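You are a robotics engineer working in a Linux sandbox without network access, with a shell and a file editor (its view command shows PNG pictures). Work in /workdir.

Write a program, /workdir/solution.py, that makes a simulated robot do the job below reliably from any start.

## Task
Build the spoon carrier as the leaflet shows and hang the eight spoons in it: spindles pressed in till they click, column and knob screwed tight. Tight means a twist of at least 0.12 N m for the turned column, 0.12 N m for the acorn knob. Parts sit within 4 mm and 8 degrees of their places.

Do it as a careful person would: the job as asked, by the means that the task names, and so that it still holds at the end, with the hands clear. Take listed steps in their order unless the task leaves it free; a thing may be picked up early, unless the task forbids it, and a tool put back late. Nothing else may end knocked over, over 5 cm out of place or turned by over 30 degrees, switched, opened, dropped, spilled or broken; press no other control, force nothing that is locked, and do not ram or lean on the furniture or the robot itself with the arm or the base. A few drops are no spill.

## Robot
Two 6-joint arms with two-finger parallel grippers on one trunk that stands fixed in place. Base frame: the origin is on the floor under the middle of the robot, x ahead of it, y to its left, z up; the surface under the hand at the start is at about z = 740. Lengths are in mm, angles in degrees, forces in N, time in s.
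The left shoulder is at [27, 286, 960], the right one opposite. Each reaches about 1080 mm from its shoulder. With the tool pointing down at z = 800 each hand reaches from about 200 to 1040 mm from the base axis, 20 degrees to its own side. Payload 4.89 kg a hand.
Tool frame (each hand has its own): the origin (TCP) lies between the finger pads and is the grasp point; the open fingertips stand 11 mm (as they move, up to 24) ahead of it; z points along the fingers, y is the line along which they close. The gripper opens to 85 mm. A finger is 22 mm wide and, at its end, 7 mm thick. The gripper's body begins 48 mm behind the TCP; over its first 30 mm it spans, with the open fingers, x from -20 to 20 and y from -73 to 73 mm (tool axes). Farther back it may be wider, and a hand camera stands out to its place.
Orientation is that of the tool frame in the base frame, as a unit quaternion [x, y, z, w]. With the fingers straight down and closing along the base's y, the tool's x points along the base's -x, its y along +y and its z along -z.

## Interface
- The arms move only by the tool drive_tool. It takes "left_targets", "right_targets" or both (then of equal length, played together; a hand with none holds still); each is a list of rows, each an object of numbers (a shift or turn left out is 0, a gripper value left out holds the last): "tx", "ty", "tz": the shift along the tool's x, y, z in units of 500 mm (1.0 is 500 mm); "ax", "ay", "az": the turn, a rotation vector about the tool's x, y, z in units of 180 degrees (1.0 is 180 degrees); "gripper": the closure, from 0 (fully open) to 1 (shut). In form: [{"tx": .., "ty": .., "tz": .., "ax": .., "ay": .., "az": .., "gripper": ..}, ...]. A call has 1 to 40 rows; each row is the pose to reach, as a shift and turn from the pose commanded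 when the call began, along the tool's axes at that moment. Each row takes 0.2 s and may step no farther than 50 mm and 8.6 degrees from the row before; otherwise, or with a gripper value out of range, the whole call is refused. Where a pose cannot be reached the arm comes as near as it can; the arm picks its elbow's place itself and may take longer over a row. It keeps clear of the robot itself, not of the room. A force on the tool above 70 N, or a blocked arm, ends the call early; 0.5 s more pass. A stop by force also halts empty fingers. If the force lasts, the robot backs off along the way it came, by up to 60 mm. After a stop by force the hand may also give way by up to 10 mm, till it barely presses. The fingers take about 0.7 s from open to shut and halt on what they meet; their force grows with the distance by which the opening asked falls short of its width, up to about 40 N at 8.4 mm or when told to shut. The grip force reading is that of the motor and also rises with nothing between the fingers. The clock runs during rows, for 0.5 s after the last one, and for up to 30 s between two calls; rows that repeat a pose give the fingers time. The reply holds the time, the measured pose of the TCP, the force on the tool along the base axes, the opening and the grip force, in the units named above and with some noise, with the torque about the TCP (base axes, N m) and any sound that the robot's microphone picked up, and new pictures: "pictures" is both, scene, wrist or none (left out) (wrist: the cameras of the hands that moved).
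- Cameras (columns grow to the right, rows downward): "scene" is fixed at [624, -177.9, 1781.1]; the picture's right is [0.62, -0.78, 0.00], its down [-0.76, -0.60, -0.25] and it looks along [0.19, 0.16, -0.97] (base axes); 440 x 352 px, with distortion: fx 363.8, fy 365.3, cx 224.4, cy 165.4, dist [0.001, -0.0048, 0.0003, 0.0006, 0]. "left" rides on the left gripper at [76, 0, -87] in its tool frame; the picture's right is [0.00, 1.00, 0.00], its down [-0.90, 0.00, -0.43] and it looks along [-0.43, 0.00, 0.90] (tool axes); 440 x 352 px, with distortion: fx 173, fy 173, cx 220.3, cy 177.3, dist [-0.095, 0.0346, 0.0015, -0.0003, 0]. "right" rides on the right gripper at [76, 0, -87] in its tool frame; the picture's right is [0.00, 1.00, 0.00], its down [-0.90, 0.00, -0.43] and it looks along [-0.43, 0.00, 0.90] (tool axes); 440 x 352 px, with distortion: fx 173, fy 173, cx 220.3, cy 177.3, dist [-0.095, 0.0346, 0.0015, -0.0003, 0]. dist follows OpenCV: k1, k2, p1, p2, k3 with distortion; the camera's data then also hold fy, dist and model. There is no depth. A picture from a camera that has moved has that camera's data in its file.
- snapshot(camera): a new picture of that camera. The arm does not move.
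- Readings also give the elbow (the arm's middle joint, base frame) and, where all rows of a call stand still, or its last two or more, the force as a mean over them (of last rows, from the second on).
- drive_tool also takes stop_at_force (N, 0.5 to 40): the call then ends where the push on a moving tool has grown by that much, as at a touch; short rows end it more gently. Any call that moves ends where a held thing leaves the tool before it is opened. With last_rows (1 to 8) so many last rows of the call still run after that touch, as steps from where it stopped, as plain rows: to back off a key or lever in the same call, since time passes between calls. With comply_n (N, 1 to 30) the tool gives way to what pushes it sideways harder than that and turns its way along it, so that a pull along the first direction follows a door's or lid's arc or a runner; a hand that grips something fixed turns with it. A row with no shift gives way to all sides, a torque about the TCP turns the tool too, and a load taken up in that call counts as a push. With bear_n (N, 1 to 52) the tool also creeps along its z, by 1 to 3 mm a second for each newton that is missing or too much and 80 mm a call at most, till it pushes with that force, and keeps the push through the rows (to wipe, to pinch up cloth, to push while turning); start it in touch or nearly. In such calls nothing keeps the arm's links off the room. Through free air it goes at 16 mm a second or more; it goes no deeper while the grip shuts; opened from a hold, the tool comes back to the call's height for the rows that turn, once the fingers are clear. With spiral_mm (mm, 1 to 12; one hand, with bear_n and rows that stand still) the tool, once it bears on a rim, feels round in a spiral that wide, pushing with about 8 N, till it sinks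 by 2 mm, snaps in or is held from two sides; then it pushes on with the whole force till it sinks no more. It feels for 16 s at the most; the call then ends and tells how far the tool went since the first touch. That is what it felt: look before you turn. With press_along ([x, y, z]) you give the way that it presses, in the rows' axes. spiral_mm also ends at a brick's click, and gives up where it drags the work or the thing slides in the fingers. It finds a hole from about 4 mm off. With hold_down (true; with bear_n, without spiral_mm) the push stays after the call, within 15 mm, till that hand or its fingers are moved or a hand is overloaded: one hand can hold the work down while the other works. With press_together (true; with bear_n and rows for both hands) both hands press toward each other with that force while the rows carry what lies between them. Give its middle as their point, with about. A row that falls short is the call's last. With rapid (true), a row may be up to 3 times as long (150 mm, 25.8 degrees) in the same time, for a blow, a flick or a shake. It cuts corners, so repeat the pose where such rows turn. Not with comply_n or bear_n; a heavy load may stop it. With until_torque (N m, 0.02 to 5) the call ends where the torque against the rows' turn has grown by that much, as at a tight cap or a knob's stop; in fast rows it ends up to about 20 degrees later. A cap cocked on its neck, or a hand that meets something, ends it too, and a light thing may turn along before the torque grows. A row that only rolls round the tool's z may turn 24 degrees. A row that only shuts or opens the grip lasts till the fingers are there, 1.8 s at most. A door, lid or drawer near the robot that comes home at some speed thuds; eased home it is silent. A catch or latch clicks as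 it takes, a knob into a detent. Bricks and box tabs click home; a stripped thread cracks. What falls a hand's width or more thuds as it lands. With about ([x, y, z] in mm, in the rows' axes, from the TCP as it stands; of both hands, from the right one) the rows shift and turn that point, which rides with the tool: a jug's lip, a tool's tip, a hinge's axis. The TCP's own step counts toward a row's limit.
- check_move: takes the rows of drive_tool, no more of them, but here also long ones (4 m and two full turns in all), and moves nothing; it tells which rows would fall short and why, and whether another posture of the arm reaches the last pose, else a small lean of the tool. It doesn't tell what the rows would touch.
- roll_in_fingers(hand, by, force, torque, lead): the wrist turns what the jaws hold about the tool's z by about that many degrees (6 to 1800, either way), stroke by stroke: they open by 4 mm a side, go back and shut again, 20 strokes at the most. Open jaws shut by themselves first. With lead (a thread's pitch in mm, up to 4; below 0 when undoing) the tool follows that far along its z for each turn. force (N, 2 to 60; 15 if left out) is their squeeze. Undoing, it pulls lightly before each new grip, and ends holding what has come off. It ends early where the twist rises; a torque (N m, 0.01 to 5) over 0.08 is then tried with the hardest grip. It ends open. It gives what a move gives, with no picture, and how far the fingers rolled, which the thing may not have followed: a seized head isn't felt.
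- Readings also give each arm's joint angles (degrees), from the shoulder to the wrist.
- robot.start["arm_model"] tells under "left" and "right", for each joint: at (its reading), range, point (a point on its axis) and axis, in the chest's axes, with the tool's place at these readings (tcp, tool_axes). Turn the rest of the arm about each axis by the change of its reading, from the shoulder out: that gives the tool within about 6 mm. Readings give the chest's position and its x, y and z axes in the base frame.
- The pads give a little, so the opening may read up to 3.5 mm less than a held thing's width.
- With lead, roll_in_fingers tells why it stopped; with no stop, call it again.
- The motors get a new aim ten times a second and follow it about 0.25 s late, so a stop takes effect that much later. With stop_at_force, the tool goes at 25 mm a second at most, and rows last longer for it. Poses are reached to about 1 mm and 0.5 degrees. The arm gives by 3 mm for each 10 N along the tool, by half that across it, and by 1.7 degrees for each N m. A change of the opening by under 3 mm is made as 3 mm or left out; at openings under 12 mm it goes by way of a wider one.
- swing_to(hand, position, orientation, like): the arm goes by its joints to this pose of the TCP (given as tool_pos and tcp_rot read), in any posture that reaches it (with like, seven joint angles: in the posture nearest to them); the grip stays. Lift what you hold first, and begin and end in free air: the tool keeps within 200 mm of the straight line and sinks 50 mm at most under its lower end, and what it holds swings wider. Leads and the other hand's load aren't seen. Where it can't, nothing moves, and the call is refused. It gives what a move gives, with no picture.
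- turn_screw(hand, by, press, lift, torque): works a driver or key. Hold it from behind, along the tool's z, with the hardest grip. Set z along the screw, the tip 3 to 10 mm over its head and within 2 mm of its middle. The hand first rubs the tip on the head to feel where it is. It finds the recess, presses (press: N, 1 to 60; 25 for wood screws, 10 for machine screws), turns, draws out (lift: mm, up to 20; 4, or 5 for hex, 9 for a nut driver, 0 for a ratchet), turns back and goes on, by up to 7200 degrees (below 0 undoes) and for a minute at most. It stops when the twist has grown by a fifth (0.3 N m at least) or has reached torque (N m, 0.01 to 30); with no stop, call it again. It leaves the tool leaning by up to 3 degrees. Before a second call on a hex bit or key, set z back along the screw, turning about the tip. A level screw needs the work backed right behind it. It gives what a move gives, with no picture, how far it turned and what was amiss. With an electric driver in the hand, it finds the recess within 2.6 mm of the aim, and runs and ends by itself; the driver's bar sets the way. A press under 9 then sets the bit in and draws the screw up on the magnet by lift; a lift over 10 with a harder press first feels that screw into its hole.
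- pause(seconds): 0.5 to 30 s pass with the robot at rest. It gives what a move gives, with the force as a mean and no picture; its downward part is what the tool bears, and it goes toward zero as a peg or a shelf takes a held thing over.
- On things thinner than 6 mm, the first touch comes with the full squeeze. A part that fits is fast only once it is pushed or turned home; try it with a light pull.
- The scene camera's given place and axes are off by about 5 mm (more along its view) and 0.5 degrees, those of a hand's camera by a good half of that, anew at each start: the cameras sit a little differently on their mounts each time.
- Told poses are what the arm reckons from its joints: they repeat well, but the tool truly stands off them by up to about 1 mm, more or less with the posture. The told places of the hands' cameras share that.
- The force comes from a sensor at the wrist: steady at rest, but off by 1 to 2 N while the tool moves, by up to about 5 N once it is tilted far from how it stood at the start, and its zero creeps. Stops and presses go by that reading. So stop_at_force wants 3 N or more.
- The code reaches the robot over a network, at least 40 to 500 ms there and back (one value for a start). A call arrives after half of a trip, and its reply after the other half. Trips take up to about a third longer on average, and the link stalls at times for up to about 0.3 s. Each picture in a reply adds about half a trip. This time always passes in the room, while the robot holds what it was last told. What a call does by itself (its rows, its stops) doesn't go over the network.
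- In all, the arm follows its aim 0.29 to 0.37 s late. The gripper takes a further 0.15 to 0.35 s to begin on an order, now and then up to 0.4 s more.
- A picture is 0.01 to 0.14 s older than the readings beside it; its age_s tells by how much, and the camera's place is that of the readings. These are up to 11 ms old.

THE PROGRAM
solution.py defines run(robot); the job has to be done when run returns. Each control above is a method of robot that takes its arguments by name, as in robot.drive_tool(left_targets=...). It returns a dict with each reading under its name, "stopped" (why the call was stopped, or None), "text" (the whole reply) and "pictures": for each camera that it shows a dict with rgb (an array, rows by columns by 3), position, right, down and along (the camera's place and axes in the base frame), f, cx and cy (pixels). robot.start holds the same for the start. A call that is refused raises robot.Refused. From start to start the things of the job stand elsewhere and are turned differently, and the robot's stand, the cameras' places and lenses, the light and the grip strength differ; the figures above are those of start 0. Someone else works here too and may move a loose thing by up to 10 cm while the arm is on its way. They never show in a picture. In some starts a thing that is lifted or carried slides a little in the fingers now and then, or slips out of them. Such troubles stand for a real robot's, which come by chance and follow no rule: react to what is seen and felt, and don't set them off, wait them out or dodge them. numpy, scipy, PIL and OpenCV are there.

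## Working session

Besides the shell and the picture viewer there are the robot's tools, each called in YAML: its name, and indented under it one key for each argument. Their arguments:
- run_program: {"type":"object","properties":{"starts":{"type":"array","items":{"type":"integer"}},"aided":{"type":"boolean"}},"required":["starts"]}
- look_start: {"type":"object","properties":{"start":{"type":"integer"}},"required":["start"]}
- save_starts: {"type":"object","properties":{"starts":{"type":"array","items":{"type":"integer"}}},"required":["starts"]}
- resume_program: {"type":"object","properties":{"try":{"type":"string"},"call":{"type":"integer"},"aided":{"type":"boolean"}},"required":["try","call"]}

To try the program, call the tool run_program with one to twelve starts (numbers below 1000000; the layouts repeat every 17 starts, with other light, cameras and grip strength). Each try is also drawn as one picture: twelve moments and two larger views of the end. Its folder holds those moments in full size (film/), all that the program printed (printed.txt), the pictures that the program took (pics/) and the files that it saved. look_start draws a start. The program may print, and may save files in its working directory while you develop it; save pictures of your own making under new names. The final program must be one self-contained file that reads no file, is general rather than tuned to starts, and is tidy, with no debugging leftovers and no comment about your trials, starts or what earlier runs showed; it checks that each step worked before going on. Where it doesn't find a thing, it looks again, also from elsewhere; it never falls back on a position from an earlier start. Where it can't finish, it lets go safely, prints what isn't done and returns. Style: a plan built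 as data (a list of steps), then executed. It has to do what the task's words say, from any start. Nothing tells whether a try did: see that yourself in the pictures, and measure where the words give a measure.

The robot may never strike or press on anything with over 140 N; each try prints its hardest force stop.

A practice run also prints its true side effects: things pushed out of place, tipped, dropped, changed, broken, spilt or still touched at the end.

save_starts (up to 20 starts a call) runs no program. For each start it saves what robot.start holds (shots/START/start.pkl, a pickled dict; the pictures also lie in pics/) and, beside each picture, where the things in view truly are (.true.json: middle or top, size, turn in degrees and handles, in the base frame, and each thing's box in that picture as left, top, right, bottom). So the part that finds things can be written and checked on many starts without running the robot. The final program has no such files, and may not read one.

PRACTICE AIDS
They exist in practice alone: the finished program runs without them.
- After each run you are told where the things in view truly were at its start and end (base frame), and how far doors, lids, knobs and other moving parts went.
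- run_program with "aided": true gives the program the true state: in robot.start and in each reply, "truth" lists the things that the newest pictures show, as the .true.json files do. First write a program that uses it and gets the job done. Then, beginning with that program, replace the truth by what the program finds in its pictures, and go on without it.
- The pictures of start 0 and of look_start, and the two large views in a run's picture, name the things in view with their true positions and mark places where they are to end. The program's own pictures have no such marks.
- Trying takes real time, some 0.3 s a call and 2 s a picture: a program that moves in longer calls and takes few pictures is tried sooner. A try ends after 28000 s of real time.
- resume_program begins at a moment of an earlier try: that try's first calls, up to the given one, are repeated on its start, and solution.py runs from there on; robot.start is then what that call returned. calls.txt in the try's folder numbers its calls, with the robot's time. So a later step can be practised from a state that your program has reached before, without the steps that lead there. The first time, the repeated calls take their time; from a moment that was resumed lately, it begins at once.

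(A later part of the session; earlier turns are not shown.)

```bash
cd /workdir; d=runs/063_start5140; grep -n -v "^  [0-9]\|^     TEXT\|^  locate" $d/log.txt | cut -c1-200 | head -70; cat $d/printed.txt | head -20
```

```text
1:STEP 0 find the parts call 0 cpu 0
22:STEP 1 set the foot where both hands reach it call 20 cpu 11
28:FIND small wheel 0.93 moved [-0.7 -1.8  0. ] 0.2deg err [ 1.1 -1.1  0. ] tilt 0/0 dyaw -0.1
29:PICK small wheel right grasp 0 [735.1 -15.1 751. ] -> [ 770. -275.  740.] None
32:CONFIRM small wheel [0.92] moved [-0.9 -0.1  0. ] 0.6deg err [ 0.2 -1.2  0. ] tilt 0/0 dyaw -0.6
41:SETTLE True [ 0.4  0.  -0.1]
50:FIND foot 0.6 moved [-0.2  0.2  0. ] 0.0deg err [ 0.7 -1.   0. ] tilt 0/0
51:PICK foot right grasp 0 [ 910.7 -125.   766. ] -> [692. -16. 740.] None
54:CONFIRM foot [0.61] moved [-0.1  0.   0. ] 0.0deg err [ 0.6 -1.   0. ] tilt 0/0
64:SETTLE True [ 0.1  0.3 -0.1]
67:STEP 2 stand the knob ready call 54 cpu 13
74:FIND knob 0.42 moved [-0.3 -0.1  0. ] 0.6deg err [ 0.8 -1.4  0.3] tilt 90/90
75:PICK knob right grasp 8 [ 678.8 -405.4  753.3] -> [745. 150. 740.] None
78:CONFIRM knob [0.25] moved [0. 0. 0.] 0.0deg err [ 0.8 -1.4  0.3] tilt 90/90
87:SETTLE True [ 0.2 -0.1 -0.9]
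90:STEP 3 screw the column tight onto the foot call 71 cpu 19
97:FIND column 0.49 moved [-2.6 -3.4  5.5] 0.3deg err [ 1.2 -2.3 -0.1] tilt 90/90
98:PICK column right grasp 11 [1007.2    3.7  754.9] -> [ 845.  -188.5  755. ] None
101:CONFIRM column [0.5] moved [0. 0. 0.] 0.0deg err [ 1.2 -2.3 -0.1] tilt 90/90
110:SETTLE True [-0.3  0.2 -0.7]
119:FIND column 0.48 moved [ 7.6 -1.1  1.5] 180.0deg err [ 1.6 -3.   0.6] tilt 89/90
125:FIND foot 0.54 moved [ 1.1 -1.5  0. ] 0.2deg err [ 1.  -1.3  0. ] tilt 0/0
126:PICK column right grasp 4 [ 852.6 -101.   755.6] -> [693.  -17.3 781. ] foot
130:CONFIRM column [0.48] moved [0. 0. 0.] 0.0deg err [ 1.6 -3.   0.6] tilt 89/90
142:SETTLE True [ 0.2  1.  -2.3]
147:CONFIRM foot [0.51] moved [-0.  -0.6  0. ] 0.0deg err [ 0.  -0.9  0. ] tilt 0/0
159:CONFIRM foot [0.55] moved [0.8 0.8 0. ] 0.0deg err [ 0.8 -0.1  0. ] tilt 0/0
165:TWIST True
168:STEP 4 slide the slotted wheel onto the column call 133 cpu 38
175:FIND slotted wheel 0.89 moved [ 1.5 -2.3  0. ] 0.2deg err [ 1.2 -1.4  0. ] tilt 0/0 dyaw 0.1
181:FIND foot 0.49 moved [ 0.3 -1.2  0. ] 0.0deg err [ 1.  -1.3  0. ] tilt 0/0
182:PICK slotted wheel right grasp 0 [735.2 327.6 751. ] -> [694.  -18.3 854.5] foot
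187:CONFIRM slotted wheel [0.92] moved [-0.  -0.7  0. ] 0.1deg err [ 1.2 -2.1  0. ] tilt 0/0 dyaw 0.2
198:TROUBLE the slotted wheel slipped out of the fingers < place settle2 settle lower feel drive call
203:TROUBLE the right arm was held up on its way < run attempt recover find travel arrive
204:FIND slotted wheel 0 moved [0. 0. 0.] 0.0deg err [  -0.3   -2.7 -113.6] tilt 0/0 dyaw 21.9
217:FIND spoon rack 0.4 moved [ 0.4 -0.7  0. ] 0.4deg kid err [ 1.9 -1.4  0.2] tilt 0/0 yaw -14,0/-104.0 xz 0.0
232:FIND spindle block 0.44 moved [-2.4  0.5  0. ] 0.0deg kid err [-1.7  1.2  0.5] tilt 0/0
249:TROUBLE the left arm was held up on its way < run attempt recover find travel arrive
250:FIND slotted wheel 0.12 moved [0. 0. 0.] 0.0deg err [  24.7   25.3 -113.6] tilt 0/0 dyaw -1.1
265:FIND spoon rack 0.42 moved [-0.4  0.1  0. ] 0.3deg kid err [ 1.9 -1.5  0.2] tilt 0/0 yaw -14,0/-104.0 xz 0.0
272:TROUBLE the right arm was held up on its way < run attempt recover find travel arrive
273:FIND slotted wheel 0 moved [0. 0. 0.] 0.0deg err [  24.7   19.3 -113.6] tilt 0/0 dyaw -18.1
280:TROUBLE the right arm was held up on its way < run attempt recover find travel arrive
281:FIND slotted wheel 0 moved [0. 0. 0.] 0.0deg err [  12.7   53.3 -127.6] tilt 0/21 dyaw -16.1
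288:TROUBLE the right arm was held up on its way < run attempt recover find travel arrive
289:FIND slotted wheel 0 moved [0. 0. 0.] 0.0deg err [  -1.3   70.3 -129.6] tilt 0/29 dyaw -20.1
416:TROUBLE the slotted wheel wasn't found < _run_code <module> run attempt recover find
417:FIND slotted wheel 0.11 moved [0. 0. 0.] 0.0deg 
534:TROUBLE the slotted wheel wasn't found < _run_code <module> run attempt recover find
535:FIND slotted wheel 0.24 moved [210.7 683.8  -0.4] 3.2deg 
660:TROUBLE the slotted wheel wasn't found < _run_code <module> run attempt recover find
661:FIND slotted wheel 0.2 moved [0. 0. 0.] 0.0deg 
778:TROUBLE the slotted wheel wasn't found < _run_code <module> run attempt recover find
779:FIND slotted wheel 0.17 moved [0. 0. 0.] 0.0deg 
782:NOT DONE
NOT DONE slide the slotted wheel onto the column
```

View /workdir/runs/063_start5140/film.png

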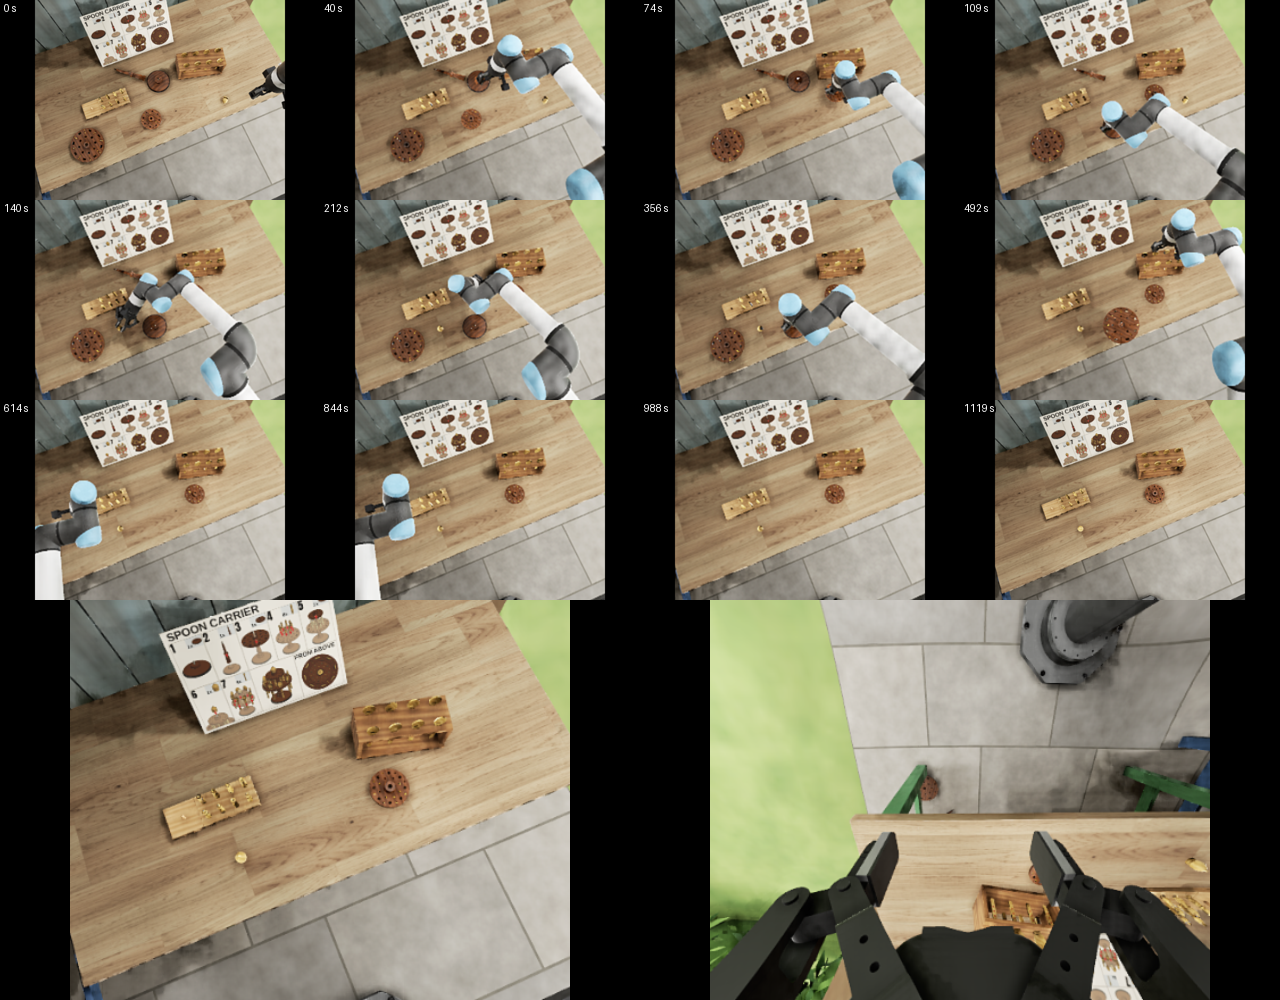

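```bash
cd /workdir; d=runs/063_start5140; sed -n 182,292p $d/log.txt | grep -v "look$" | cut -c1-260
```

```text
PICK slotted wheel right grasp 0 [735.2 327.6 751. ] -> [694.  -18.3 854.5] foot
  143 401s r drive 21  [745.8  83.2 952.1] lean20 F [-0.8 -1.2 -0.3] Tz0.04 gap 46.3
  144 406s r drive 21  [679.3 255.3 955.1] lean52 F [ 0.2 -0.5 -0.8] Tz0.17 gap 46.3
  145 409s r drive 9  [706.7 319.  815.1] lean33 F [-0.4  0.2  0.5] Tz0.05 gap 46.3
CONFIRM slotted wheel [0.92] moved [-0.  -0.7  0. ] 0.1deg err [ 1.2 -2.1  0. ] tilt 0/0 dyaw 0.2
  147 410s r drive 2  [710.3 319.6 810.9] lean33 F [-0.6  0.6  0.1] Tz0.02 gap 46.3
  148 413s r drive 11 {'stop_at_force': 7} [730.  325.4 778. ] lean33 F [-0.6  0.6  0.2] Tz0.02 gap 46.3
  149 415s r drive 1  [730.  325.4 778. ] lean33 F [-0.8  0.3  0.3] Tz0.04 gap 30.0
  150 417s r drive 4  [730.1 325.2 818.2] lean33 F [-0.6  0.8 -1.8] Tz-0.01 gap 30.0
  151 422s r drive 21  [ 721.4  229.1 1083.6] lean28 F [-0.2 -0.2 -2.2] Tz0.06 gap 30.0
  152 427s r drive 21  [ 706.1   77.7 1071.5] lean29 F [-0.2 -1.5 -2.6] Tz-0.06 gap 30.0
  153 429s r drive 5  [ 697.4  -22.2 1012.1] lean33 F [ 0.1 -0.9 -2.6] Tz-0.03 gap 30.0
  154 430s r drive 2  [ 698.4  -22.5 1012.9] lean33 F [ 0.1 -1.2 -2.6] Tz-0.05 gap 30.0
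  155 431s r drive 2  [ 697.4  -21.9 1001.6] lean33 F [ 0.1 -1.7 -1.9] Tz-0.05 gap 30.0
  156 433s r drive 21 {'stop_at_force': 4} [697.4 -21.5 981.1] lean33 F [-0.3 -1.5 -0.8] Tz-0.05 gap 0.0 STOP stopped in row 9 (right hand): the held thing left the tool; the commanded pose is now the measured one
TROUBLE the slotted wheel slipped out of the fingers < place settle2 settle lower feel drive call
  157 436s r drive 11  [764.2 -85.2 879.4] lean27 F [ 0.2 -2.1 -0.6] Tz-0.07 gap 0.0 STOP stopped in row 11 (right hand): the force on the tool passed its limit at 81 N (the readings are from after the stop); the commanded pose is now the measured one
     TEXT ['stops so far=1, the hardest at 81 N']
  158 438s r drive 5  [743.3 -83.3 966.1] lean30 F [ 0.  -1.3 -1.6] Tz-0.05 gap 0.0
     TEXT ['stops so far=1, the hardest at 81 N']
TROUBLE the right arm was held up on its way < run attempt recover find travel arrive
FIND slotted wheel 0 moved [0. 0. 0.] 0.0deg err [  -0.3   -2.7 -113.6] tilt 0/0 dyaw 21.9
  159 441s r drive 10  [ 928.3 -401.6  966.5] lean6 F [-0.8  0.   0.1] Tz0.00 gap 0.0
     TEXT ['stops so far=1, the hardest at 81 N']
  160 442s r drive 1  [ 928.3 -401.6  966.5] lean6 F [-0.7  0.2  0. ] Tz0.01 gap 85.3
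     TEXT ['stops so far=1, the hardest at 81 N']
  162 445s r drive 9  [ 903.9 -326.2  971.1] lean21 F [-0.7  0.7  1.1] Tz0.01 gap 85.3
     TEXT ['stops so far=1, the hardest at 81 N']
  164 448s r drive 10  [ 801.4 -342.5  886.7] lean43 F [-0.1  1.9  1.5] Tz-0.12 gap 85.3
     TEXT ['stops so far=1, the hardest at 81 N']
  locate spoon rack [ 903.8 -358.2  794.5] tilt 0 0.40 
FIND spoon rack 0.4 moved [ 0.4 -0.7  0. ] 0.4deg kid err [ 1.9 -1.4  0.2] tilt 0/0 yaw -14,0/-104.0 xz 0.0
  166 454s r drive 21  [ 435.5 -516.4 1057.3] lean1 F [-0.4  0.4 -0.2] Tz0.00 gap 85.3
     TEXT ['stops so far=1, the hardest at 81 N']
  167 455s r drive 2  [ 429.5 -520.  1060.2] lean0 F [-0.3  0.4 -0.5] Tz0.00 gap 85.3
     TEXT ['stops so far=1, the hardest at 81 N']
  168 459s l drive 16  [928.8 218.6 874.6] lean6 F [-0.3 -0.3 -0.6] Tz0.00 gap 85.3
     TEXT ['stops so far=1, the hardest at 81 N']
  170 462s l drive 9  [898.7 290.8 822.3] lean39 F [-0.1 -2.9 -2.6] Tz0.04 gap 85.3
     TEXT ['stops so far=1, the hardest at 81 N']
  172 465s l drive 12  [855.7 152.5 875.9] lean24 F [-0.4  2.7  0.7] Tz-0.10 gap 85.3
     TEXT ['stops so far=1, the hardest at 81 N']
  locate spindle block [896.6 176.6 747.8] tilt 0 0.44 
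FIND spindle block 0.44 moved [-2.4  0.5  0. ] 0.0deg kid err [-1.7  1.2  0.5] tilt 0/0
  174 468s l drive 10  [723.8  44.9 844.4] lean20 F [ 1.3  6.3 -0.5] Tz-0.24 gap 85.5
     TEXT ['stops so far=1, the hardest at 81 N']
  176 472s l drive 13  [715.2  46.2 843.7] lean20 F [ 0.3 -0.9 -0.6] Tz0.02 gap 85.3
     TEXT ['stops so far=1, the hardest at 81 N']
  178 474s l drive 9  [756.   47.5 824.4] lean43 F [ 0.6 -2.3 -2.6] Tz-0.10 gap 85.3
     TEXT ['stops so far=1, the hardest at 81 N']
  locate slotted wheel [694.6 -19.2 867.1] tilt 2 0.12 seat
  180 481s l drive 18  [ 701.7 -101.6  859.3] lean31 F [-4.2 -3.1 47.6] Tz0.17 gap 77.1
     TEXT ['stops so far=1, the hardest at 81 N']
  181 482s l drive 2  [ 704.1 -102.5  866.3] lean30 F [-0.7  3.1 22.5] Tz-0.07 gap 79.2 STOP stopped in row 2 (left hand): the force on the tool passed its limit at 80 N (the readings are from after the stop); the commanded pose is now the measured one
     TEXT ['stops so far=2, the hardest at 81 N']
  182 484s l drive 5  [692.  -87.7 945.3] lean30 F [-0.4  3.2  1.1] Tz-0.17 gap 76.9
     TEXT ['stops so far=2, the hardest at 81 N']
TROUBLE the left arm was held up on its way < run attempt recover find travel arrive
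FIND slotted wheel 0.12 moved [0. 0. 0.] 0.0deg err [  24.7   25.3 -113.6] tilt 0/0 dyaw -1.1
  183 489s l drive 20  [ 427.7  519.7 1059.1] lean0 F [ 0.   0.6 -0.1] Tz0.00 gap 76.9
     TEXT ['stops so far=2, the hardest at 81 N']
  184 492s r drive 14  [ 910.6 -358.2  973.2] lean9 F [-1.2  0.3  0. ] Tz-0.01 gap 85.3
     TEXT ['stops so far=2, the hardest at 81 N']
  186 494s r drive 6  [ 877.8 -445.9  949. ] lean36 F [ 0.2 -0.4 -1.4] Tz0.12 gap 85.3
     TEXT ['stops so far=2, the hardest at 81 N']
  188 500s r drive 21  [ 897.  -438.2  955.3] lean20 F [-0.5 -1.4 -1.1] Tz-0.02 gap 85.3
     TEXT ['stops so far=2, the hardest at 81 N']
  189 500s r drive 1  [ 897.5 -439.4  955. ] lean20 F [-0.1 -1.6 -1.1] Tz-0.01 gap 85.3
     TEXT ['stops so far=2, the hardest at 81 N']
  locate spoon rack [ 903.4 -358.2  794.5] tilt 0 0.42 
FIND spoon rack 0.42 moved [-0.4  0.1  0. ] 0.3deg kid err [ 1.9 -1.5  0.2] tilt 0/0 yaw -14,0/-104.0 xz 0.0
  191 505s r drive 14  [676.3 -87.8 857. ] lean21 F [  7.6 -18.1  27.3] Tz-0.22 gap 83.6
     TEXT ['stops so far=2, the hardest at 81 N']
  192 506s r drive 1  [676.3 -86.9 856.4] lean21 F [ 12.8 -29.6  50.8] Tz-0.36 gap 83.6
     TEXT ['stops so far=2, the hardest at 81 N']
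  193 508s r drive 6  [ 718.  -156.2  866.4] lean18 F [-0.3 -0.6 -1.2] Tz0.01 gap 85.3
     TEXT ['stops so far=2, the hardest at 81 N']
TROUBLE the right arm was held up on its way < run attempt recover find travel arrive
FIND slotted wheel 0 moved [0. 0. 0.] 0.0deg err [  24.7   19.3 -113.6] tilt 0/0 dyaw -18.1
  194 509s r drive 4  [673.7 -88.5 853.5] lean20 F [  0.4 -18.1  18.8] Tz0.08 gap 80.8
     TEXT ['stops so far=2, the hardest at 81 N']
  195 510s r drive 1  [673.6 -85.8 853.1] lean20 F [  1.6 -28.7  36.3] Tz0.02 gap 80.8
     TEXT ['stops so far=2, the hardest at 81 N']
  196 512s r drive 5  [ 714.6 -145.6  859.1] lean20 F [-1.3  1.1 19.7] Tz-0.04 gap 85.5
     TEXT ['stops so far=2, the hardest at 81 N']
TROUBLE the right arm was held up on its way < run attempt recover find travel arrive
FIND slotted wheel 0 moved [0. 0. 0.] 0.0deg err [  12.7   53.3 -127.6] tilt 0/21 dyaw -16.1
  197 513s r drive 3  [672.3 -86.8 853.5] lean19 F [-5.2 -9.1 44.8] Tz0.26 gap 81.2
     TEXT ['stops so far=2, the hardest at 81 N']
  198 514s r drive 1  [673.7 -85.9 852. ] lean20 F [ -4.  -17.8  57.8] Tz0.16 gap 80.4
     TEXT ['stops so far=2, the hardest at 81 N']
  199 516s r drive 4  [ 714.  -140.7  850.7] lean21 F [-1.1 -5.6 37.4] Tz0.12 gap 81.2
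     TEXT ['stops so far=2, the hardest at 81 N']
TROUBLE the right arm was held up on its way < run attempt recover find travel arrive
FIND slotted wheel 0 moved [0. 0. 0.] 0.0deg err [  -1.3   70.3 -129.6] tilt 0/29 dyaw -20.1
  200 517s r drive 3  [673.3 -80.3 846.3] lean19 F [ 6.6  5.2 44.5] Tz-0.37 gap 78.0
     TEXT ['stops so far=2, the hardest at 81 N']
  201 518s r drive 1  [671.8 -81.6 846.4] lean20 F [ 5.   5.5 48.3] Tz-0.33 gap 78.0
```

```bash
cd /workdir; cat src/f_plan.py
```

```text
# ---------------------------------------------------------------- planning

BACK_OFF = 45.0
REGRASP = 3.0

# From strict to lenient: the room to keep, the number of detours to try, and a load's distance from the table's edge.
ROUTE_TERMS = ((24, 0, 140), (24, 160, 140), (14, 240, 110), (14, 240, 40), (6, 500, 15), (4, 700, -200))


class World:
    """What is known of the table: its things, its front edge and where the carrier is to stand."""

    def __init__(self):
        self.things, self.front, self.site = [], None, None

    def all(self, kind):
        return [thing for thing in self.things if thing.kind is kind]

    def one(self, kind):
        return self.all(kind)[0]

    def mounted(self, kind):
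        return [thing for thing in self.all(kind) if thing.holder is self.one(ASSEMBLY[kind][0])]

    def carrier(self):
        """The part by which the carrier is best seen from above."""
        return self.one(SLOTTED if self.mounted(SLOTTED) else FOOT)

    def update(self, thing, T):
        """Takes over a measured pose; the foot follows the wheel that stands over it."""
        if thing.holder is not None:
            thing.holder.put(pose((at(T) - at(thing.pose)) * (1, 1, 0)) @ thing.holder.pose)
        if upright(T) and upright(thing.pose):
            period = thing.kind.period or 1
            T = T @ turn(Z, period * round(bearing((inverse(T) @ thing.pose)[:3, 0]) / period))
        thing.put(T, thing.holder, thing.lost)

    def seats(self, table, kind):
        """The empty seats for a kind of part, out of ASSEMBLY or SUPPLY."""
        holder, places, *lengths = table[kind]
        taken = [at(part.local) for part in self.all(kind) if part.holder is self.one(holder)]
        return [Seat(self.one(holder), local, *lengths) for local in places
                if all(norm(place - at(local)) > 12 for place in taken)]

    def without(self, *things):
        return [thing for thing in self.things if thing not in things]

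    def inland(self, points):
        """How far each point lies behind the table's front edge."""
        return (points - at(self.front)) @ self.front[:3, 0]

    def room(self, tools, links, gap, but=(), load=None, far=30.0):
        """For each tool pose: the room between arm and things, and that over the table."""
        spheres = hand_spheres(gap)
        if load is not None:
            points = apply(load.local, load.kind.points)
            spheres, but = np.r_[spheres, np.c_[points, np.full(len(points), 2)]], (*but, load)
        centres = np.concatenate([apply(tools, spheres[:, :3]), links], -2)
        radii = np.r_[spheres[:, 3], np.full(links.shape[-2], LINK_RADIUS)]
        room = distance(self.without(*but), centres, radii + far) - radii
        return room.min(-1), (centres[..., 2] - radii).min(-1) - TABLE

    def price(self, hand, tools, gap, but=(), load=None, wanted=10.0):
        """The cost of each series of tool poses; endless where one is out of reach or touches something."""
        stand = posture(hand, tools)
        cost = np.full(len(tools), np.inf)
        able = stand.possible.all(1) & (np.ptp(stand.roll, axis=1) < 90)
        if able.any():
            room, height = (a.min(1) for a in self.room(tools[able], stand.links[able], gap, but, load, wanted))
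            ease = stand.strain[able].max(1) + np.abs(stand.roll[able, 0]) / 300
            cost[able] = np.where((room > 0.8) & (height > 0.3), ease + 5 * (1 - room / wanted) ** 2, np.inf)
        return cost

    def route(self, hand, start, goal, gap, load=None):
        """Rows of tool poses that lead from start to goal through free air, with a load kept over the table."""
        ends = np.array([start, goal])
        stand = posture(hand, ends)
        if not stand.possible[1]:
            raise Trouble("a pose is out of reach")
        at_ends = np.minimum(*self.room(ends, stand.links, gap, load=load))
        for margin, count, inland in ROUTE_TERMS:
            ways = [detour(hand, start, goal) for _ in range(count)] or [ends]
            for way in sorted(ways, key=lambda way: travelled(way).sum()):
                if not posture(hand, way[1:]).possible.all():
                    continue
                if load is not None and self.inland(at(way)).min() < min(*self.inland(at(ends)), inland):
                    continue
                legs = [between(hand, a, b, 7, 2.4) for a, b in zip(way, way[1:])]
                poses = np.concatenate([[start], *legs])
                gone = np.r_[0, travelled(poses).cumsum()]
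                stand = posture(hand, poses)
                if not stand.possible[gone > 20].all() or np.abs(np.diff(stand.roll)).max() > 30:
                    continue
                room = np.minimum(*self.room(poses, stand.links, gap, load=load))
                need = np.minimum(at_ends[0] + 0.15 * gone, at_ends[1] + 0.15 * (gone[-1] - gone))
                if (room > np.minimum(need - 1.5, margin)).all():
                    return thin(poses, room, np.cumsum([len(leg) for leg in legs]))
        raise Trouble("no free way was found")


def travelled(poses):
    """The length of each step between poses, a degree counting as 2 mm."""
    steps = inverse(poses[:-1]) @ poses[1:]
    return np.hypot(norm(at(steps)), 2 * norm(rotation_vector(steps)))


def detour(hand, start, goal):
    """A random way over one or two waypoints that lie higher or nearer to the robot."""
    shares = RANDOM.uniform(0, 1, 1) if RANDOM.random() < 0.3 else (RANDOM.uniform(-0.3, 0.4, 2) + (0, 0.9)).clip(0, 1)
    turned = np.sort(np.where(RANDOM.random(len(shares)) < 0.6, shares, RANDOM.random(len(shares))))
    points, top = between(hand, start, goal, shares=turned), RANDOM.uniform(800, 1130)
    for point, share in zip(points, shares):
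        place = at(start) + share * (at(goal) - at(start))
        home = unit((shoulder(hand) - place) * (1, 1, 0))
        pull, stray, lean = RANDOM.random(3) < (0.4, 0.3, 0.3)
        place += pull * RANDOM.uniform(0, 160) * home + stray * RANDOM.normal(0, 70, 3)
        place[2] = max(place[2], top + RANDOM.normal(0, 20))
        point[:] = pose(place, (turn(np.cross(Z, home), lean * RANDOM.uniform(0, 30)) @ point)[:3, :3])
    return np.array([start, *points, goal])


def thin(poses, room, stops):
    """Picks rows out of a fine path: shorter ones where there is little room, and a rest at each corner."""
    steps = inverse(poses[:-1]) @ poses[1:]
    shares = np.maximum(norm(at(steps)) / 43, norm(rotation_vector(steps)) / 7.6) / np.clip(room[1:] / 28, 0.35, 1)
    rows, filled = [], 0
    for i, share in enumerate(shares):
        if filled + share > 1 and filled:
            rows, filled = rows + [poses[i]], 0
        filled += share
        if i + 1 in stops:
            rows, filled = rows + [poses[i + 1]] * 2, 0
    return np.array(rows)


@dataclass
class Move:
    """One part brought to one seat: take and give are its turns about its own axis at the two ends."""
    hand: str
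    part: Thing
    grasp: Grasp
    take: np.ndarray
    seat: Seat
    give: np.ndarray


def seat_of(part):
    """The place that a part is in now, as a seat."""
    in_hole = part.kind in SUPPLY and abs(part.pose[2, 2]) > 0.5
    return Seat(part.holder, part.local, *SUPPLY[part.kind][2:] if in_hole else ())


def handling(world, kind, seats, but, grasps=None, hands=HANDS):
    """Costs and best turns, by hand, grasp and seat, of taking a part from a seat or setting it there."""
    grasps = grasps or kind.grasps
    parts = (np.array([seat.pose for seat in seats])[:, None] @ kind.turns).reshape(-1, 1, 4, 4)
    rises = np.repeat([seat.rise for seat in seats], len(kind.turns))
    exacting = np.repeat([seat.in_carrier for seat in seats], len(kind.turns))
    costs = np.full((len(hands), len(grasps), len(parts)), np.inf)
    for (i, hand), (j, hold) in itertools.product(enumerate(hands), enumerate(grasps)):
        tools = parts @ hold.pose
        able = np.flatnonzero((slant(-tools[:, 0, :3, 2]) < 95) & (np.abs(tools[:, 0, 2, 1]) < 0.6)
                              & (hold.firm | ~exacting))
        for gap in (hold.opening, hold.width):
            if len(able):
                poses = (tools[able] @ shift(Z, np.linspace(0, -BACK_OFF, 4)) if gap == hold.opening
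                         else shift(Z, np.outer(rises[able], (0, 0.3, 0.65, 1))) @ tools[able])
                cost = world.price(hand, poses, gap, but)
                costs[i, j, able] = cost if gap == hold.opening else np.maximum(cost, costs[i, j, able])
                able = able[np.isfinite(cost)]
        costs[i, j] += hold.cost / 2
    costs = costs.reshape(len(hands), len(grasps), len(seats), len(kind.turns))
    return costs.min(-1), costs.argmin(-1)


def free_spots(world, part, rest, count=30):
    """Seats on the bare table, near the carrier, for a part that rests in a given way."""
    x, y, yaw = grid(np.arange(670, 900, 25), np.arange(-500, 501, 25), [0] if upright(rest) else EIGHTHS)
    places = pose(np.stack([x, y, np.full(len(x), TABLE)], -1)) @ turn(Z, yaw) @ rest
    points = apply(places, part.kind.points)
    room = distance(world.without(part), points, 80).min(1)
    room = np.minimum(room, norm((points - world.site)[..., :2]).min(1) - 105)
    inland = world.inland(points).min(1)
    free = (room > 22) & (inland > 40)
    cost = (50 - room).clip(0) / 10 + (160 - inland).clip(0) / 50 + norm(at(places) - world.site) / 150
    cost += RANDOM.uniform(0, 2, len(cost))
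    return [Seat(None, places[i]) for i in np.argsort(cost) if free[i]][:count]


def resting_places(world, part):
    """Seats where a part can wait: empty ones in the holder that it came in, and spots of the table."""
    seats = world.seats(SUPPLY, part.kind) if part.kind in SUPPLY else []
    if part.kind is SPOON:
        sink = 40 * (part.pose[2, 0] > 0.5)  # One that lies on its face is held by the handle and goes in half way.
        seats = [Seat(seat.holder, shift(Z, sink) @ seat.local @ turn(Z, angle), seat.rise - sink, seat.depth - sink,
                      seat.play, sink) for seat in seats for angle in (0, 180)]
    rests = [rest for rest in part.kind.rests if at(rest)[2] < 20]
    return seats + [seat for rest in rests for seat in free_spots(world, part, rest)]


def overhangs(world, part, seat):
    """Whether a spoon from the rack would be carried round to the side of the carrier that faces the table's edge."""
    if part.kind is not SPOON or part.holder is None or not seat.in_carrier:
        return False
    return world.inland(at(seat.pose)) < world.inland(at(seat.holder.pose)) + 12


def plan_move(world, parts, seats, hand_in_use):
    """The next move that brings one of the parts to one of the seats, by way of resting places if need be."""
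    kind, hands = parts[0].kind, list(HANDS)
    if not seats:
        raise Trouble(f"there is no free place for the {kind.name}")
    takes, take_turns = (np.concatenate(a, -1) for a in zip(*[handling(world, kind, [seat_of(p)], [p]) for p in parts]))
    takes += np.not_equal(hands, hand_in_use)[:, None, None]
    takes += [[5 * part.failed_grasps.count(hold) for part in parts] for hold in kind.grasps]
    gives, give_turns = handling(world, kind, seats, parts if len(parts) == 1 else ())
    gives[..., [overhangs(world, parts[0], seat) for seat in seats]] = np.inf
    costs = takes[..., None] + gives[..., None, :]
    pairs = costs.min((0, 1))

    def remoteness(pair):
        hand = hands[costs[:, :, pair[0], pair[1]].min(1).argmin()]
        return norm(at(seats[pair[1]].pose) - shoulder(hand))

    matched = [pair for pair in zip(*linear_sum_assignment(pairs.clip(0, 30) ** 2)) if pairs[pair] < np.inf]
    p, s = max(matched, key=remoteness) if matched else (takes.min((0, 1)).argmin(), 0)
    direct = costs[..., p, s]
    rests = resting_places(world, parts[p]) if direct.min() > 12 else []
    if rests:
        waits, wait_turns = handling(world, kind, rests, [parts[p]])
        finish = gives.min(-1, keepdims=True)
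        for _ in range(3):
            onward = (waits + finish).min((0, 1)) + REGRASP
            finish = np.minimum(finish, (waits + onward).min(-1, keepdims=True))
        indirect = takes[..., p, None] + waits + onward
        if indirect.min() < direct.min():
            h, g, r = np.unravel_index(indirect.argmin(), indirect.shape)
            return Move(hands[h], parts[p], kind.grasps[g], kind.turns[take_turns[h, g, p]],
                        rests[r], kind.turns[wait_turns[h, g, r]])
    if not matched:
        return None
    h, g = np.unravel_index(direct.argmin(), direct.shape)
    return Move(hands[h], parts[p], kind.grasps[g], kind.turns[take_turns[h, g, p]],
                seats[s], kind.turns[give_turns[h, g, s]])


def plan_turn(world, parts, seats, hand_in_use):
    """An angle by which to turn the carrier so that a hand gets one of the parts to as many seats as can be."""
    foot, options = world.one(FOOT), []
    before = foot.local
    try:
        for angle in (-135, -112, -90, -68, -45, 45, 90, 135):
            foot.local = before @ turn(Z, angle)
            allowed = [seat for seat in seats if not overhangs(world, parts[0], seat)]
            gives = handling(world, parts[0].kind, allowed, parts, hands=[hand_in_use])[0] if allowed else [[np.inf]]
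            options.append((-np.sum(np.min(gives, (0, 1)) < 8), angle))
        for _, angle in sorted(options):
            foot.local = before @ turn(Z, angle)
            if plan_move(world, parts, seats, hand_in_use):
                return angle
    finally:
        foot.local = before


def plan_drag(world, part):
    """A hand, its pose with the shut fingertips on a lying part, and a pull that brings the part into the open.

    The more often the part has been dragged, the more the choice is left to chance.
    """
    others, points, chance = world.without(part), apply(part.pose, part.kind.points), min(part.drags, 4)
    aside, length = grid(np.arange(0, 360, 22.5), (40, 80, 140))
    pulls = length[:, None] * turn(Z, bearing(part.pose[:3, 2]) + aside)[:, :3, 0]
    swept = points + pulls[:, None, None] * np.linspace(0, 1, 11)[:, None, None]
    caught = (distance(others, swept + 2 * Z, 1) == 0).mean(-1)
    ends = swept[:, -1]
    openness = np.min([distance(others, ends + height * Z, 110).mean(1) for height in (50, 105)], 0)
    takes = handling(world, part.kind, [Seat(None, T) for T in pose(pulls) @ part.pose], [part])[0].min((0, 1))
    merit = openness / 12 - takes.clip(0, 20) / 2 - (length + ends[..., 0].max(1).clip(900)) / 50
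    rolls_away = np.abs(np.sin(np.radians(aside))) * (not part.kind.period)
    merit += RANDOM.uniform(0, 1 + chance, len(pulls)) - 8 * rolls_away
    merit -= 30 * (caught.max(1) - caught[:, 0]) + (60 - world.inland(ends).min(1)).clip(0) / 3
    share, around, lean, roll = grid((0.15, 0.5, 0.8), np.arange(0, 360, 22.5), (0, 22, 42, 58), (0, 90, 180, 270))
    spots = apply(part.pose, np.outer(share * part.kind.length, Z))
    spots[:, 2] = [points[norm((points - spot)[:, :2]) < 14, 2].max(initial=spot[2]) for spot in spots]
    spots[:, :2] += RANDOM.uniform(-chance, chance, 2)
    edge = np.outer(np.where(roll % 180, 7, 11) * (lean > 0), X) + fingertip(0) * Z
    tools = pose(spots) @ turn(Z, around) @ turn(Y, lean) @ DOWN @ pose(edge * (1, 1, -1)) @ turn(Z, roll)
    options = []
    for hand in HANDS:
        cost = world.price(hand, tools[:, None] @ shift(Z, np.linspace(0, -BACK_OFF, 4)), 0, [part])
        cost += lean / 30 + np.abs(share - 0.5) * 2 + RANDOM.uniform(0, chance, len(cost))
        for i in np.argsort(cost)[:min(40, np.isfinite(cost).sum())]:
            ways = pose(pulls[:, None] * np.linspace(0.2, 1, 5)[:, None]) @ tools[i]
            total = cost[i] + world.price(hand, ways, 0, [part]) / 2 - merit
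            options.append((total.min(), hand, tools[i], pulls[total.argmin()]))
    if not any(np.isfinite(option[0]) for option in options):
        raise Trouble(f"no hand gets at the {part.kind.name}")
    return min(options, key=lambda option: option[0])[1:]


def in_the_way(world, places):
    """For each loose part: whether it lies too near to a carrier at each of the places."""
    needed = {COLUMN: 80, SLOTTED: 72, SMALL: 78, KNOB: 112}
    outlines = {part: apply(part.pose, part.kind.points) for part in world.things if part.kind in needed}
    return {part: norm((points - places[..., None, :])[..., :2]).min(-1) < needed[part.kind]
            for part, points in outlines.items()}


def choose_site(world):
    """A place for the carrier that both hands reach, clear of the holders and of as many parts as can be."""
    foot = world.one(FOOT)
    places = np.r_[[at(foot.pose)], corners(np.arange(660, 830, 8), np.arange(-240, 241, 8), [TABLE])]
    reach = np.max([norm((places - shoulder(hand))[:, :2]) for hand in HANDS], 0)
    cost = ((reach - 770).clip(0) / 32) ** 2 + 1.0 * (np.arange(len(places)) > 0)
    cost += ((88 - world.inland(places)).clip(0) / 8) ** 2
    for kind, wanted in ((RACK, 165), (BLOCK, 150), (LEAFLET, 220)):
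        cost += ((wanted - distance(world.all(kind), places + 5 * Z, wanted)) / 25) ** 2
    return places[(cost + 1.5 * sum(in_the_way(world, places).values())).argmin()]


def viewpoint(world, hand, now, thing, earlier=(), load=None):
    """A tool pose from which the hand's camera sees a thing well, and from another side than before."""
    target = thing.middle
    near = 150 + 0.55 * min(thing.kind.size, 130)
    around, lean, heading, far = grid(EIGHTHS, (6, 18, 30, 42), EIGHTHS, (near, near + 45, near + 100))
    rays = pose(target) @ turn(Z, around) @ turn(Y, lean) @ turn(Z, heading - around) @ DOWN @ shift(Z, -far)
    tools = rays @ turn(Y, 9) @ pose(-CAMERA)
    gaps = (85, 45, 0) if load is None else (30,)
    cost = np.max([world.price(hand, tools[:, None], gap, load=load, wanted=28) for gap in gaps], 0)
    cost += lean / 20 + (far - near) / 60
    sight = target + (at(rays) - target)[:, None] * np.linspace(0.05, 0.7, 14)[:, None]
    others = [other for other in world.without(load) if other.root is not thing.root]
    cost += 5 * (1 - distance(others, sight, 25).min(1) / 25)
    for view in earlier:
        cost += 0.2 * (30 - np.degrees(np.arccos((rays[:, :3, 2] @ unit(target - view.eye)).clip(-1, 1)))).clip(0)
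    cost += norm(at(tools) - at(now)) / 400 + norm(rotation_vector(inverse(now) @ tools)) / 100
    if not np.isfinite(cost.min()):
        raise Trouble(f"the {hand} hand can't get a look at the {thing.kind.name}")
    return tools[cost.argmin()]
```

```bash
cd /workdir; grep -c "held up" runs/0[3-6]*/log.txt runs/0[3-6]*/printed.txt 2>/dev/null | grep -v ":0"; echo; grep -h "slipped out" runs/0[3-6]*/log.txt | sed 's/ <.* \(place\|pick\)/ \1/' | sort | uniq -c | sort -rn | head -30; sed -n 120,260p dev.py
```

```text
runs/056_start161/log.txt:2
runs/056_start5003/log.txt:2
runs/063_start5140/log.txt:5
runs/059_start184/printed.txt:1

     57 TROUBLE the spoon slipped out of the fingers < line arrive drive call3 drive call3 call
     46 TROUBLE the spindle slipped out of the fingers < travel arrive drive call3 drive call3 call
     38 TROUBLE the spindle slipped out of the fingers < line arrive drive call3 drive call3 call
     33 TROUBLE the spoon slipped out of the fingers < travel arrive drive call3 drive call3 call
      7 TROUBLE the spindle slipped out of the fingers place travel arrive drive call3 call
      7 TROUBLE the slotted wheel slipped out of the fingers < travel arrive drive call3 drive call3 call
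      7 TROUBLE the slotted wheel slipped out of the fingers < line arrive drive call3 drive call3 call
      7 TROUBLE the knob slipped out of the fingers < travel arrive drive call3 drive call3 call
      7 TROUBLE the column slipped out of the fingers < travel arrive drive call3 drive call3 call
      6 TROUBLE the spindle slipped out of the fingers place travel arrive drive call
      6 TROUBLE the foot slipped out of the fingers < line arrive drive call3 drive call3 call
      5 TROUBLE the spindle slipped out of the fingers pick line arrive drive call3 call
      5 TROUBLE the knob slipped out of the fingers < line arrive drive call3 drive call3 call
      4 TROUBLE the small wheel slipped out of the fingers < travel arrive drive call3 drive call3 call
      4 TROUBLE the small wheel slipped out of the fingers < line arrive drive call3 drive call3 call
      3 TROUBLE the knob slipped out of the fingers place travel arrive drive call3 call
      3 TROUBLE the knob slipped out of the fingers pick line arrive drive call
      3 TROUBLE the column slipped out of the fingers < line arrive drive call3 drive call3 call
      2 TROUBLE the spoon slipped out of the fingers place travel arrive drive call
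      2 TROUBLE the spoon slipped out of the fingers pick line arrive drive call3 call
      2 TROUBLE the spoon slipped out of the fingers pick line arrive drive call
      2 TROUBLE the spindle slipped out of the fingers pick line arrive drive call
      2 TROUBLE the spindle slipped out of the fingers < settle2 settle line arrive drive call3 call
      2 TROUBLE the small wheel slipped out of the fingers pick line arrive drive call3 call
      2 TROUBLE the foot slipped out of the fingers < travel arrive drive call3 drive call3 call
      1 TROUBLE the spoon slipped out of the fingers place travel arrive drive call3 call
      1 TROUBLE the small wheel slipped out of the fingers place travel arrive drive call
      1 TROUBLE the small wheel slipped out of the fingers pick line arrive drive call
      1 TROUBLE the slotted wheel slipped out of the fingers place travel arrive drive call
      1 TROUBLE the slotted wheel slipped out of the fingers place settle2 settle lower feel drive call
    g["settle"] = settle2
    _drag = drag

    def drag2(cell, part):
        before = part.middle; log("DRAG", part.kind.name, before); _drag(cell, part); log("DRAGGED to", part.middle)
    g["drag"] = drag2
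    _twist = twist

    def twist2(*a):
        r = _twist(*a); log("TWIST", r); return r
    g["twist"] = twist2
    _init = Trouble.__init__

    def init(s, *a):
        _init(s, *a); log("TROUBLE", *a, "<", " ".join(f.name for f in traceback.extract_stack()[-8:-1] if f.name not in ("w", "f")))
    Trouble.__init__ = init


def dropper(cell, seed):
    """practice only: opens the fingers at a random moment of chosen carries, to exercise the recovery"""
    rng = np.random.default_rng(seed)
    plan = {k: set(rng.choice(8 if k in ("spindle", "spoon") else 1, n, replace=False).tolist()) if n >= 1 else set(np.flatnonzero(rng.random(2) < (n, n / 2)).tolist()) for k, n in DROPS.items()} if rng.random() < DROP_SHARE else {}
    log("DROPPLAN", plan)
    g = globals(); _pick, _call, _mount = pick, Arm.call, mount
    count, fuse = {}, [None]

    def pick3(arm, m):
        k = m.part.kind.name; n = count.get(k, 0)
        fresh = m.part.holder is not None or m.part.kind not in SUPPLY
        count[k] = n + fresh
        fuse[0] = rng.uniform(0.4, 4.2) if fresh and n in plan.get(k, ()) else None
        return _pick(arm, m)

    def call3(arm, control, **o):
        key = arm.name + "_targets"
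        if fuse[0] is not None and arm.held is not None and key in o and "gripper" not in o[key][0] and "bear_n" not in o:
            rows = o[key]
            if len(rows) * 0.2 + 1.0 > fuse[0]:
                i = int(fuse[0] / 0.2); fuse[0] = None
                rows = (rows + rows[-1:] * 9)[:i + 4]
                rows = [dict(r, gripper=1 - (arm.gap + 10) / 85) if n >= i else r for n, r in enumerate(rows)]
                part = arm.held; local = part.local; part.put(part.pose)
                _call(arm, control, **{key: rows})
                part.local, part.holder = local, arm
                log("DEVDROP", arm.held.kind.name, arm.held.middle)
                return arm.drive([arm.pose], 0)
            fuse[0] -= len(rows) * 0.2 + 1.0
        return _call(arm, control, **o)

    def mount3(cell, kind, count=1):
        return _mount(cell, kind, count - (8 - len(cell.world.all(kind)) if kind in SUPPLY else 0))
    g["pick"], Arm.call, g["mount"] = pick3, call3, mount3
    for st in PLAN:
        if st.action is _mount: st.action = mount3


def run(robot):
    global LOGF, CELL
    LOGF = open("log.txt", "w")
    instrument()
    CELL = cell = Cell(Proxy(robot))
    first = 0
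    if DROPS: globals()["ATTEMPTS"] = 6
    if DROPS: dropper(cell, int(robot.start["left_tool_pos"][0] * 10 + robot.start["right_tool_pos"][0] * 1000))
    if RESUME:
        s = pickle.load(open(RESUME, "rb")); first = s["step"]; STATE["n"] = s["n"]
        w = cell.world; w.front, w.site = s["world"]["front"], s["world"]["site"]
        w.things = [Thing(KINDS[t[0]], t[1], None, t[3], t[2] is not None and s["world"]["things"][t[2]][0] == "slotted wheel") for t in s["world"]["things"]]
        for th, t in zip(w.things, s["world"]["things"]):
            th.holder = None if t[2] is None else cell.arms[t[2]] if isinstance(t[2], str) else w.things[t[2]]
        for h, (trim, col) in s["cams"].items(): cell.arms[h].trim, cell.arms[h].table_colour = trim, col
        cell.arm = cell.arms[s["arm"]]
    for index, step in enumerate(PLAN):
        if index < first or index in SKIP: continue
        if index > LAST:
            try:
                globals()["CAP"] = 99999; find(cell, cell.world.carrier())
                tr = STATE["truth"]; tr = tr["things"] if isinstance(tr, dict) else tr
                print("spindles z/tilt", *[f"{t['centre'][2]:.0f}/{t['tilt']}" for t in tr if t["name"] == "turned spindle"])
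                cell.use(None)
            except Trouble: pass
            print("stopped before", step.name); return
        log("STEP", index, step.name, "call", STATE["n"], f"cpu {time.process_time():.0f}")
        pickle.dump(dict(step=index, n=STATE["n"], world=dump_world(cell.world), arm=cell.arm.name,
                         cams={h: (a.trim, a.table_colour) for h, a in cell.arms.items()}), open(f"s{index:02d}.pkl", "wb"))
        if index in HOOKS:
            try: log("HOOK", HOOKS[index]); exec(HOOKS[index], globals(), dict(cell=cell, w=cell.world))
            except Capped: print("hook ended"); return
            except Trouble: pass
        try:
            with contextlib.redirect_stdout(io.StringIO()): ok = attempt(cell, step)
        except Capped:
            log("CAPPED"); print("capped in", step.name); return
        except Exception:
            log(traceback.format_exc()); print("CRASH", traceback.format_exc()[-400:]); return
        strays = [t for t in cell.world.things if t.kind in SUPPLY and t.holder is None]
        if not ok and DROPS and strays and cell.arm.held is None:
            log("GIVEN UP ON", strays[0].kind.name); print("gave up a", strays[0].kind.name); cell.world.things.remove(strays[0]); continue
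        if not ok:
            let_go(cell); print("NOT DONE", step.name); log("NOT DONE"); return
    if DROPS:
        try:
            for hand, heading in (("left", 50), ("right", -50)):
                arm = cell.use(hand)
                arm.travel(pose(at(cell.world.one(FOOT).pose) + 90 * Z) @ turn(Z, -heading) @ turn(Y, -62) @ DOWN @ shift(Z, -260) @ turn(Z, 0) @ pose(-CAMERA * (1, 1, 0)), 85); arm.look()
            cell.use(None)
        except (Trouble, Capped): pass
    log("DONE"); print("DONE", STATE["clock"])


def roll_test(cell, count):
    """practice only: lays spindles down, rolls them against the leaflet and fetches them back"""
    w = cell.world; rng = np.random.default_rng(3)
    for i in range(count):
        try:
            recover(cell); part = [p for p in w.all(SPINDLE) if p.holder is not None][0]
            leaf = w.one(LEAFLET).pose; yaw = bearing(leaf[:3, 0]); ahead = turn(Z, yaw)[:3, 0]
            seats = []
            for side in rng.permutation(np.arange(-190, 191, 20)):
                for back in (90, 120, 150):
                    T = pose(at(leaf) + side * leaf[:3, 1] - back * ahead) @ turn(Z, yaw + 90) @ SPINDLE.rests[0]
                    way = np.concatenate([apply(pose(k * ahead) @ T, SPINDLE.points) for k in np.arange(-40, back - 30, 10)])
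                    if distance(w.without(part), way, 30).min() > 20: seats.append(Seat(None, T))
            side = 1
            seats = sorted(seats, key=lambda s: -side * at(s.pose)[1] + rng.uniform(0, 250))[:8]
            carry(cell, [part], seats); find(cell, part)
            for _ in range(4):
                gap = float((at(leaf) - part.middle) @ ahead)
                if gap < 14: break
                push = min(gap - 7, 75) + 12
                head, lean, roll = grid((-50, -30, -15, 0, 15, 30, 50), (35, 45, 55), (0, 90, 180, 270))
                tools = pose(part.middle * (1, 1, 0) + 744 * Z - 22 * ahead) @ turn(Z, yaw + head) @ turn(Y, -lean) @ DOWN @ shift(Z, -fingertip(0) - 9) @ turn(Z, roll)
                costs = np.array([w.price(h, np.stack([tools, tools @ shift(Z, -45), pose(push * ahead) @ tools, pose(push * ahead) @ tools @ shift(Z, -45)], 1), 0, [part, w.one(LEAFLET)]) + np.abs(head) / 10 for h in HANDS])
                if not np.isfinite(costs.min()): log("NOPUSH"); break
                h, k = np.unravel_index(costs.argmin(), costs.shape); arm, tool = cell.use(list(HANDS)[h]), tools[k]
                arm.travel(tool @ shift(Z, -45), 0); arm.line(tool); arm.feel(pose(np.linspace(0, push, 20)[:, None] * ahead) @ tool, 6); arm.back_off()
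                part.local = pose((push - 12) * ahead) @ part.local; part.lost = True
                find(cell, part)
            log("ROLLED to", part.middle, "gap to leaflet", round(float((at(leaf) - part.middle) @ ahead)), "n", STATE["n"])
            t0 = STATE["clock"]
            for k in range(3):
```

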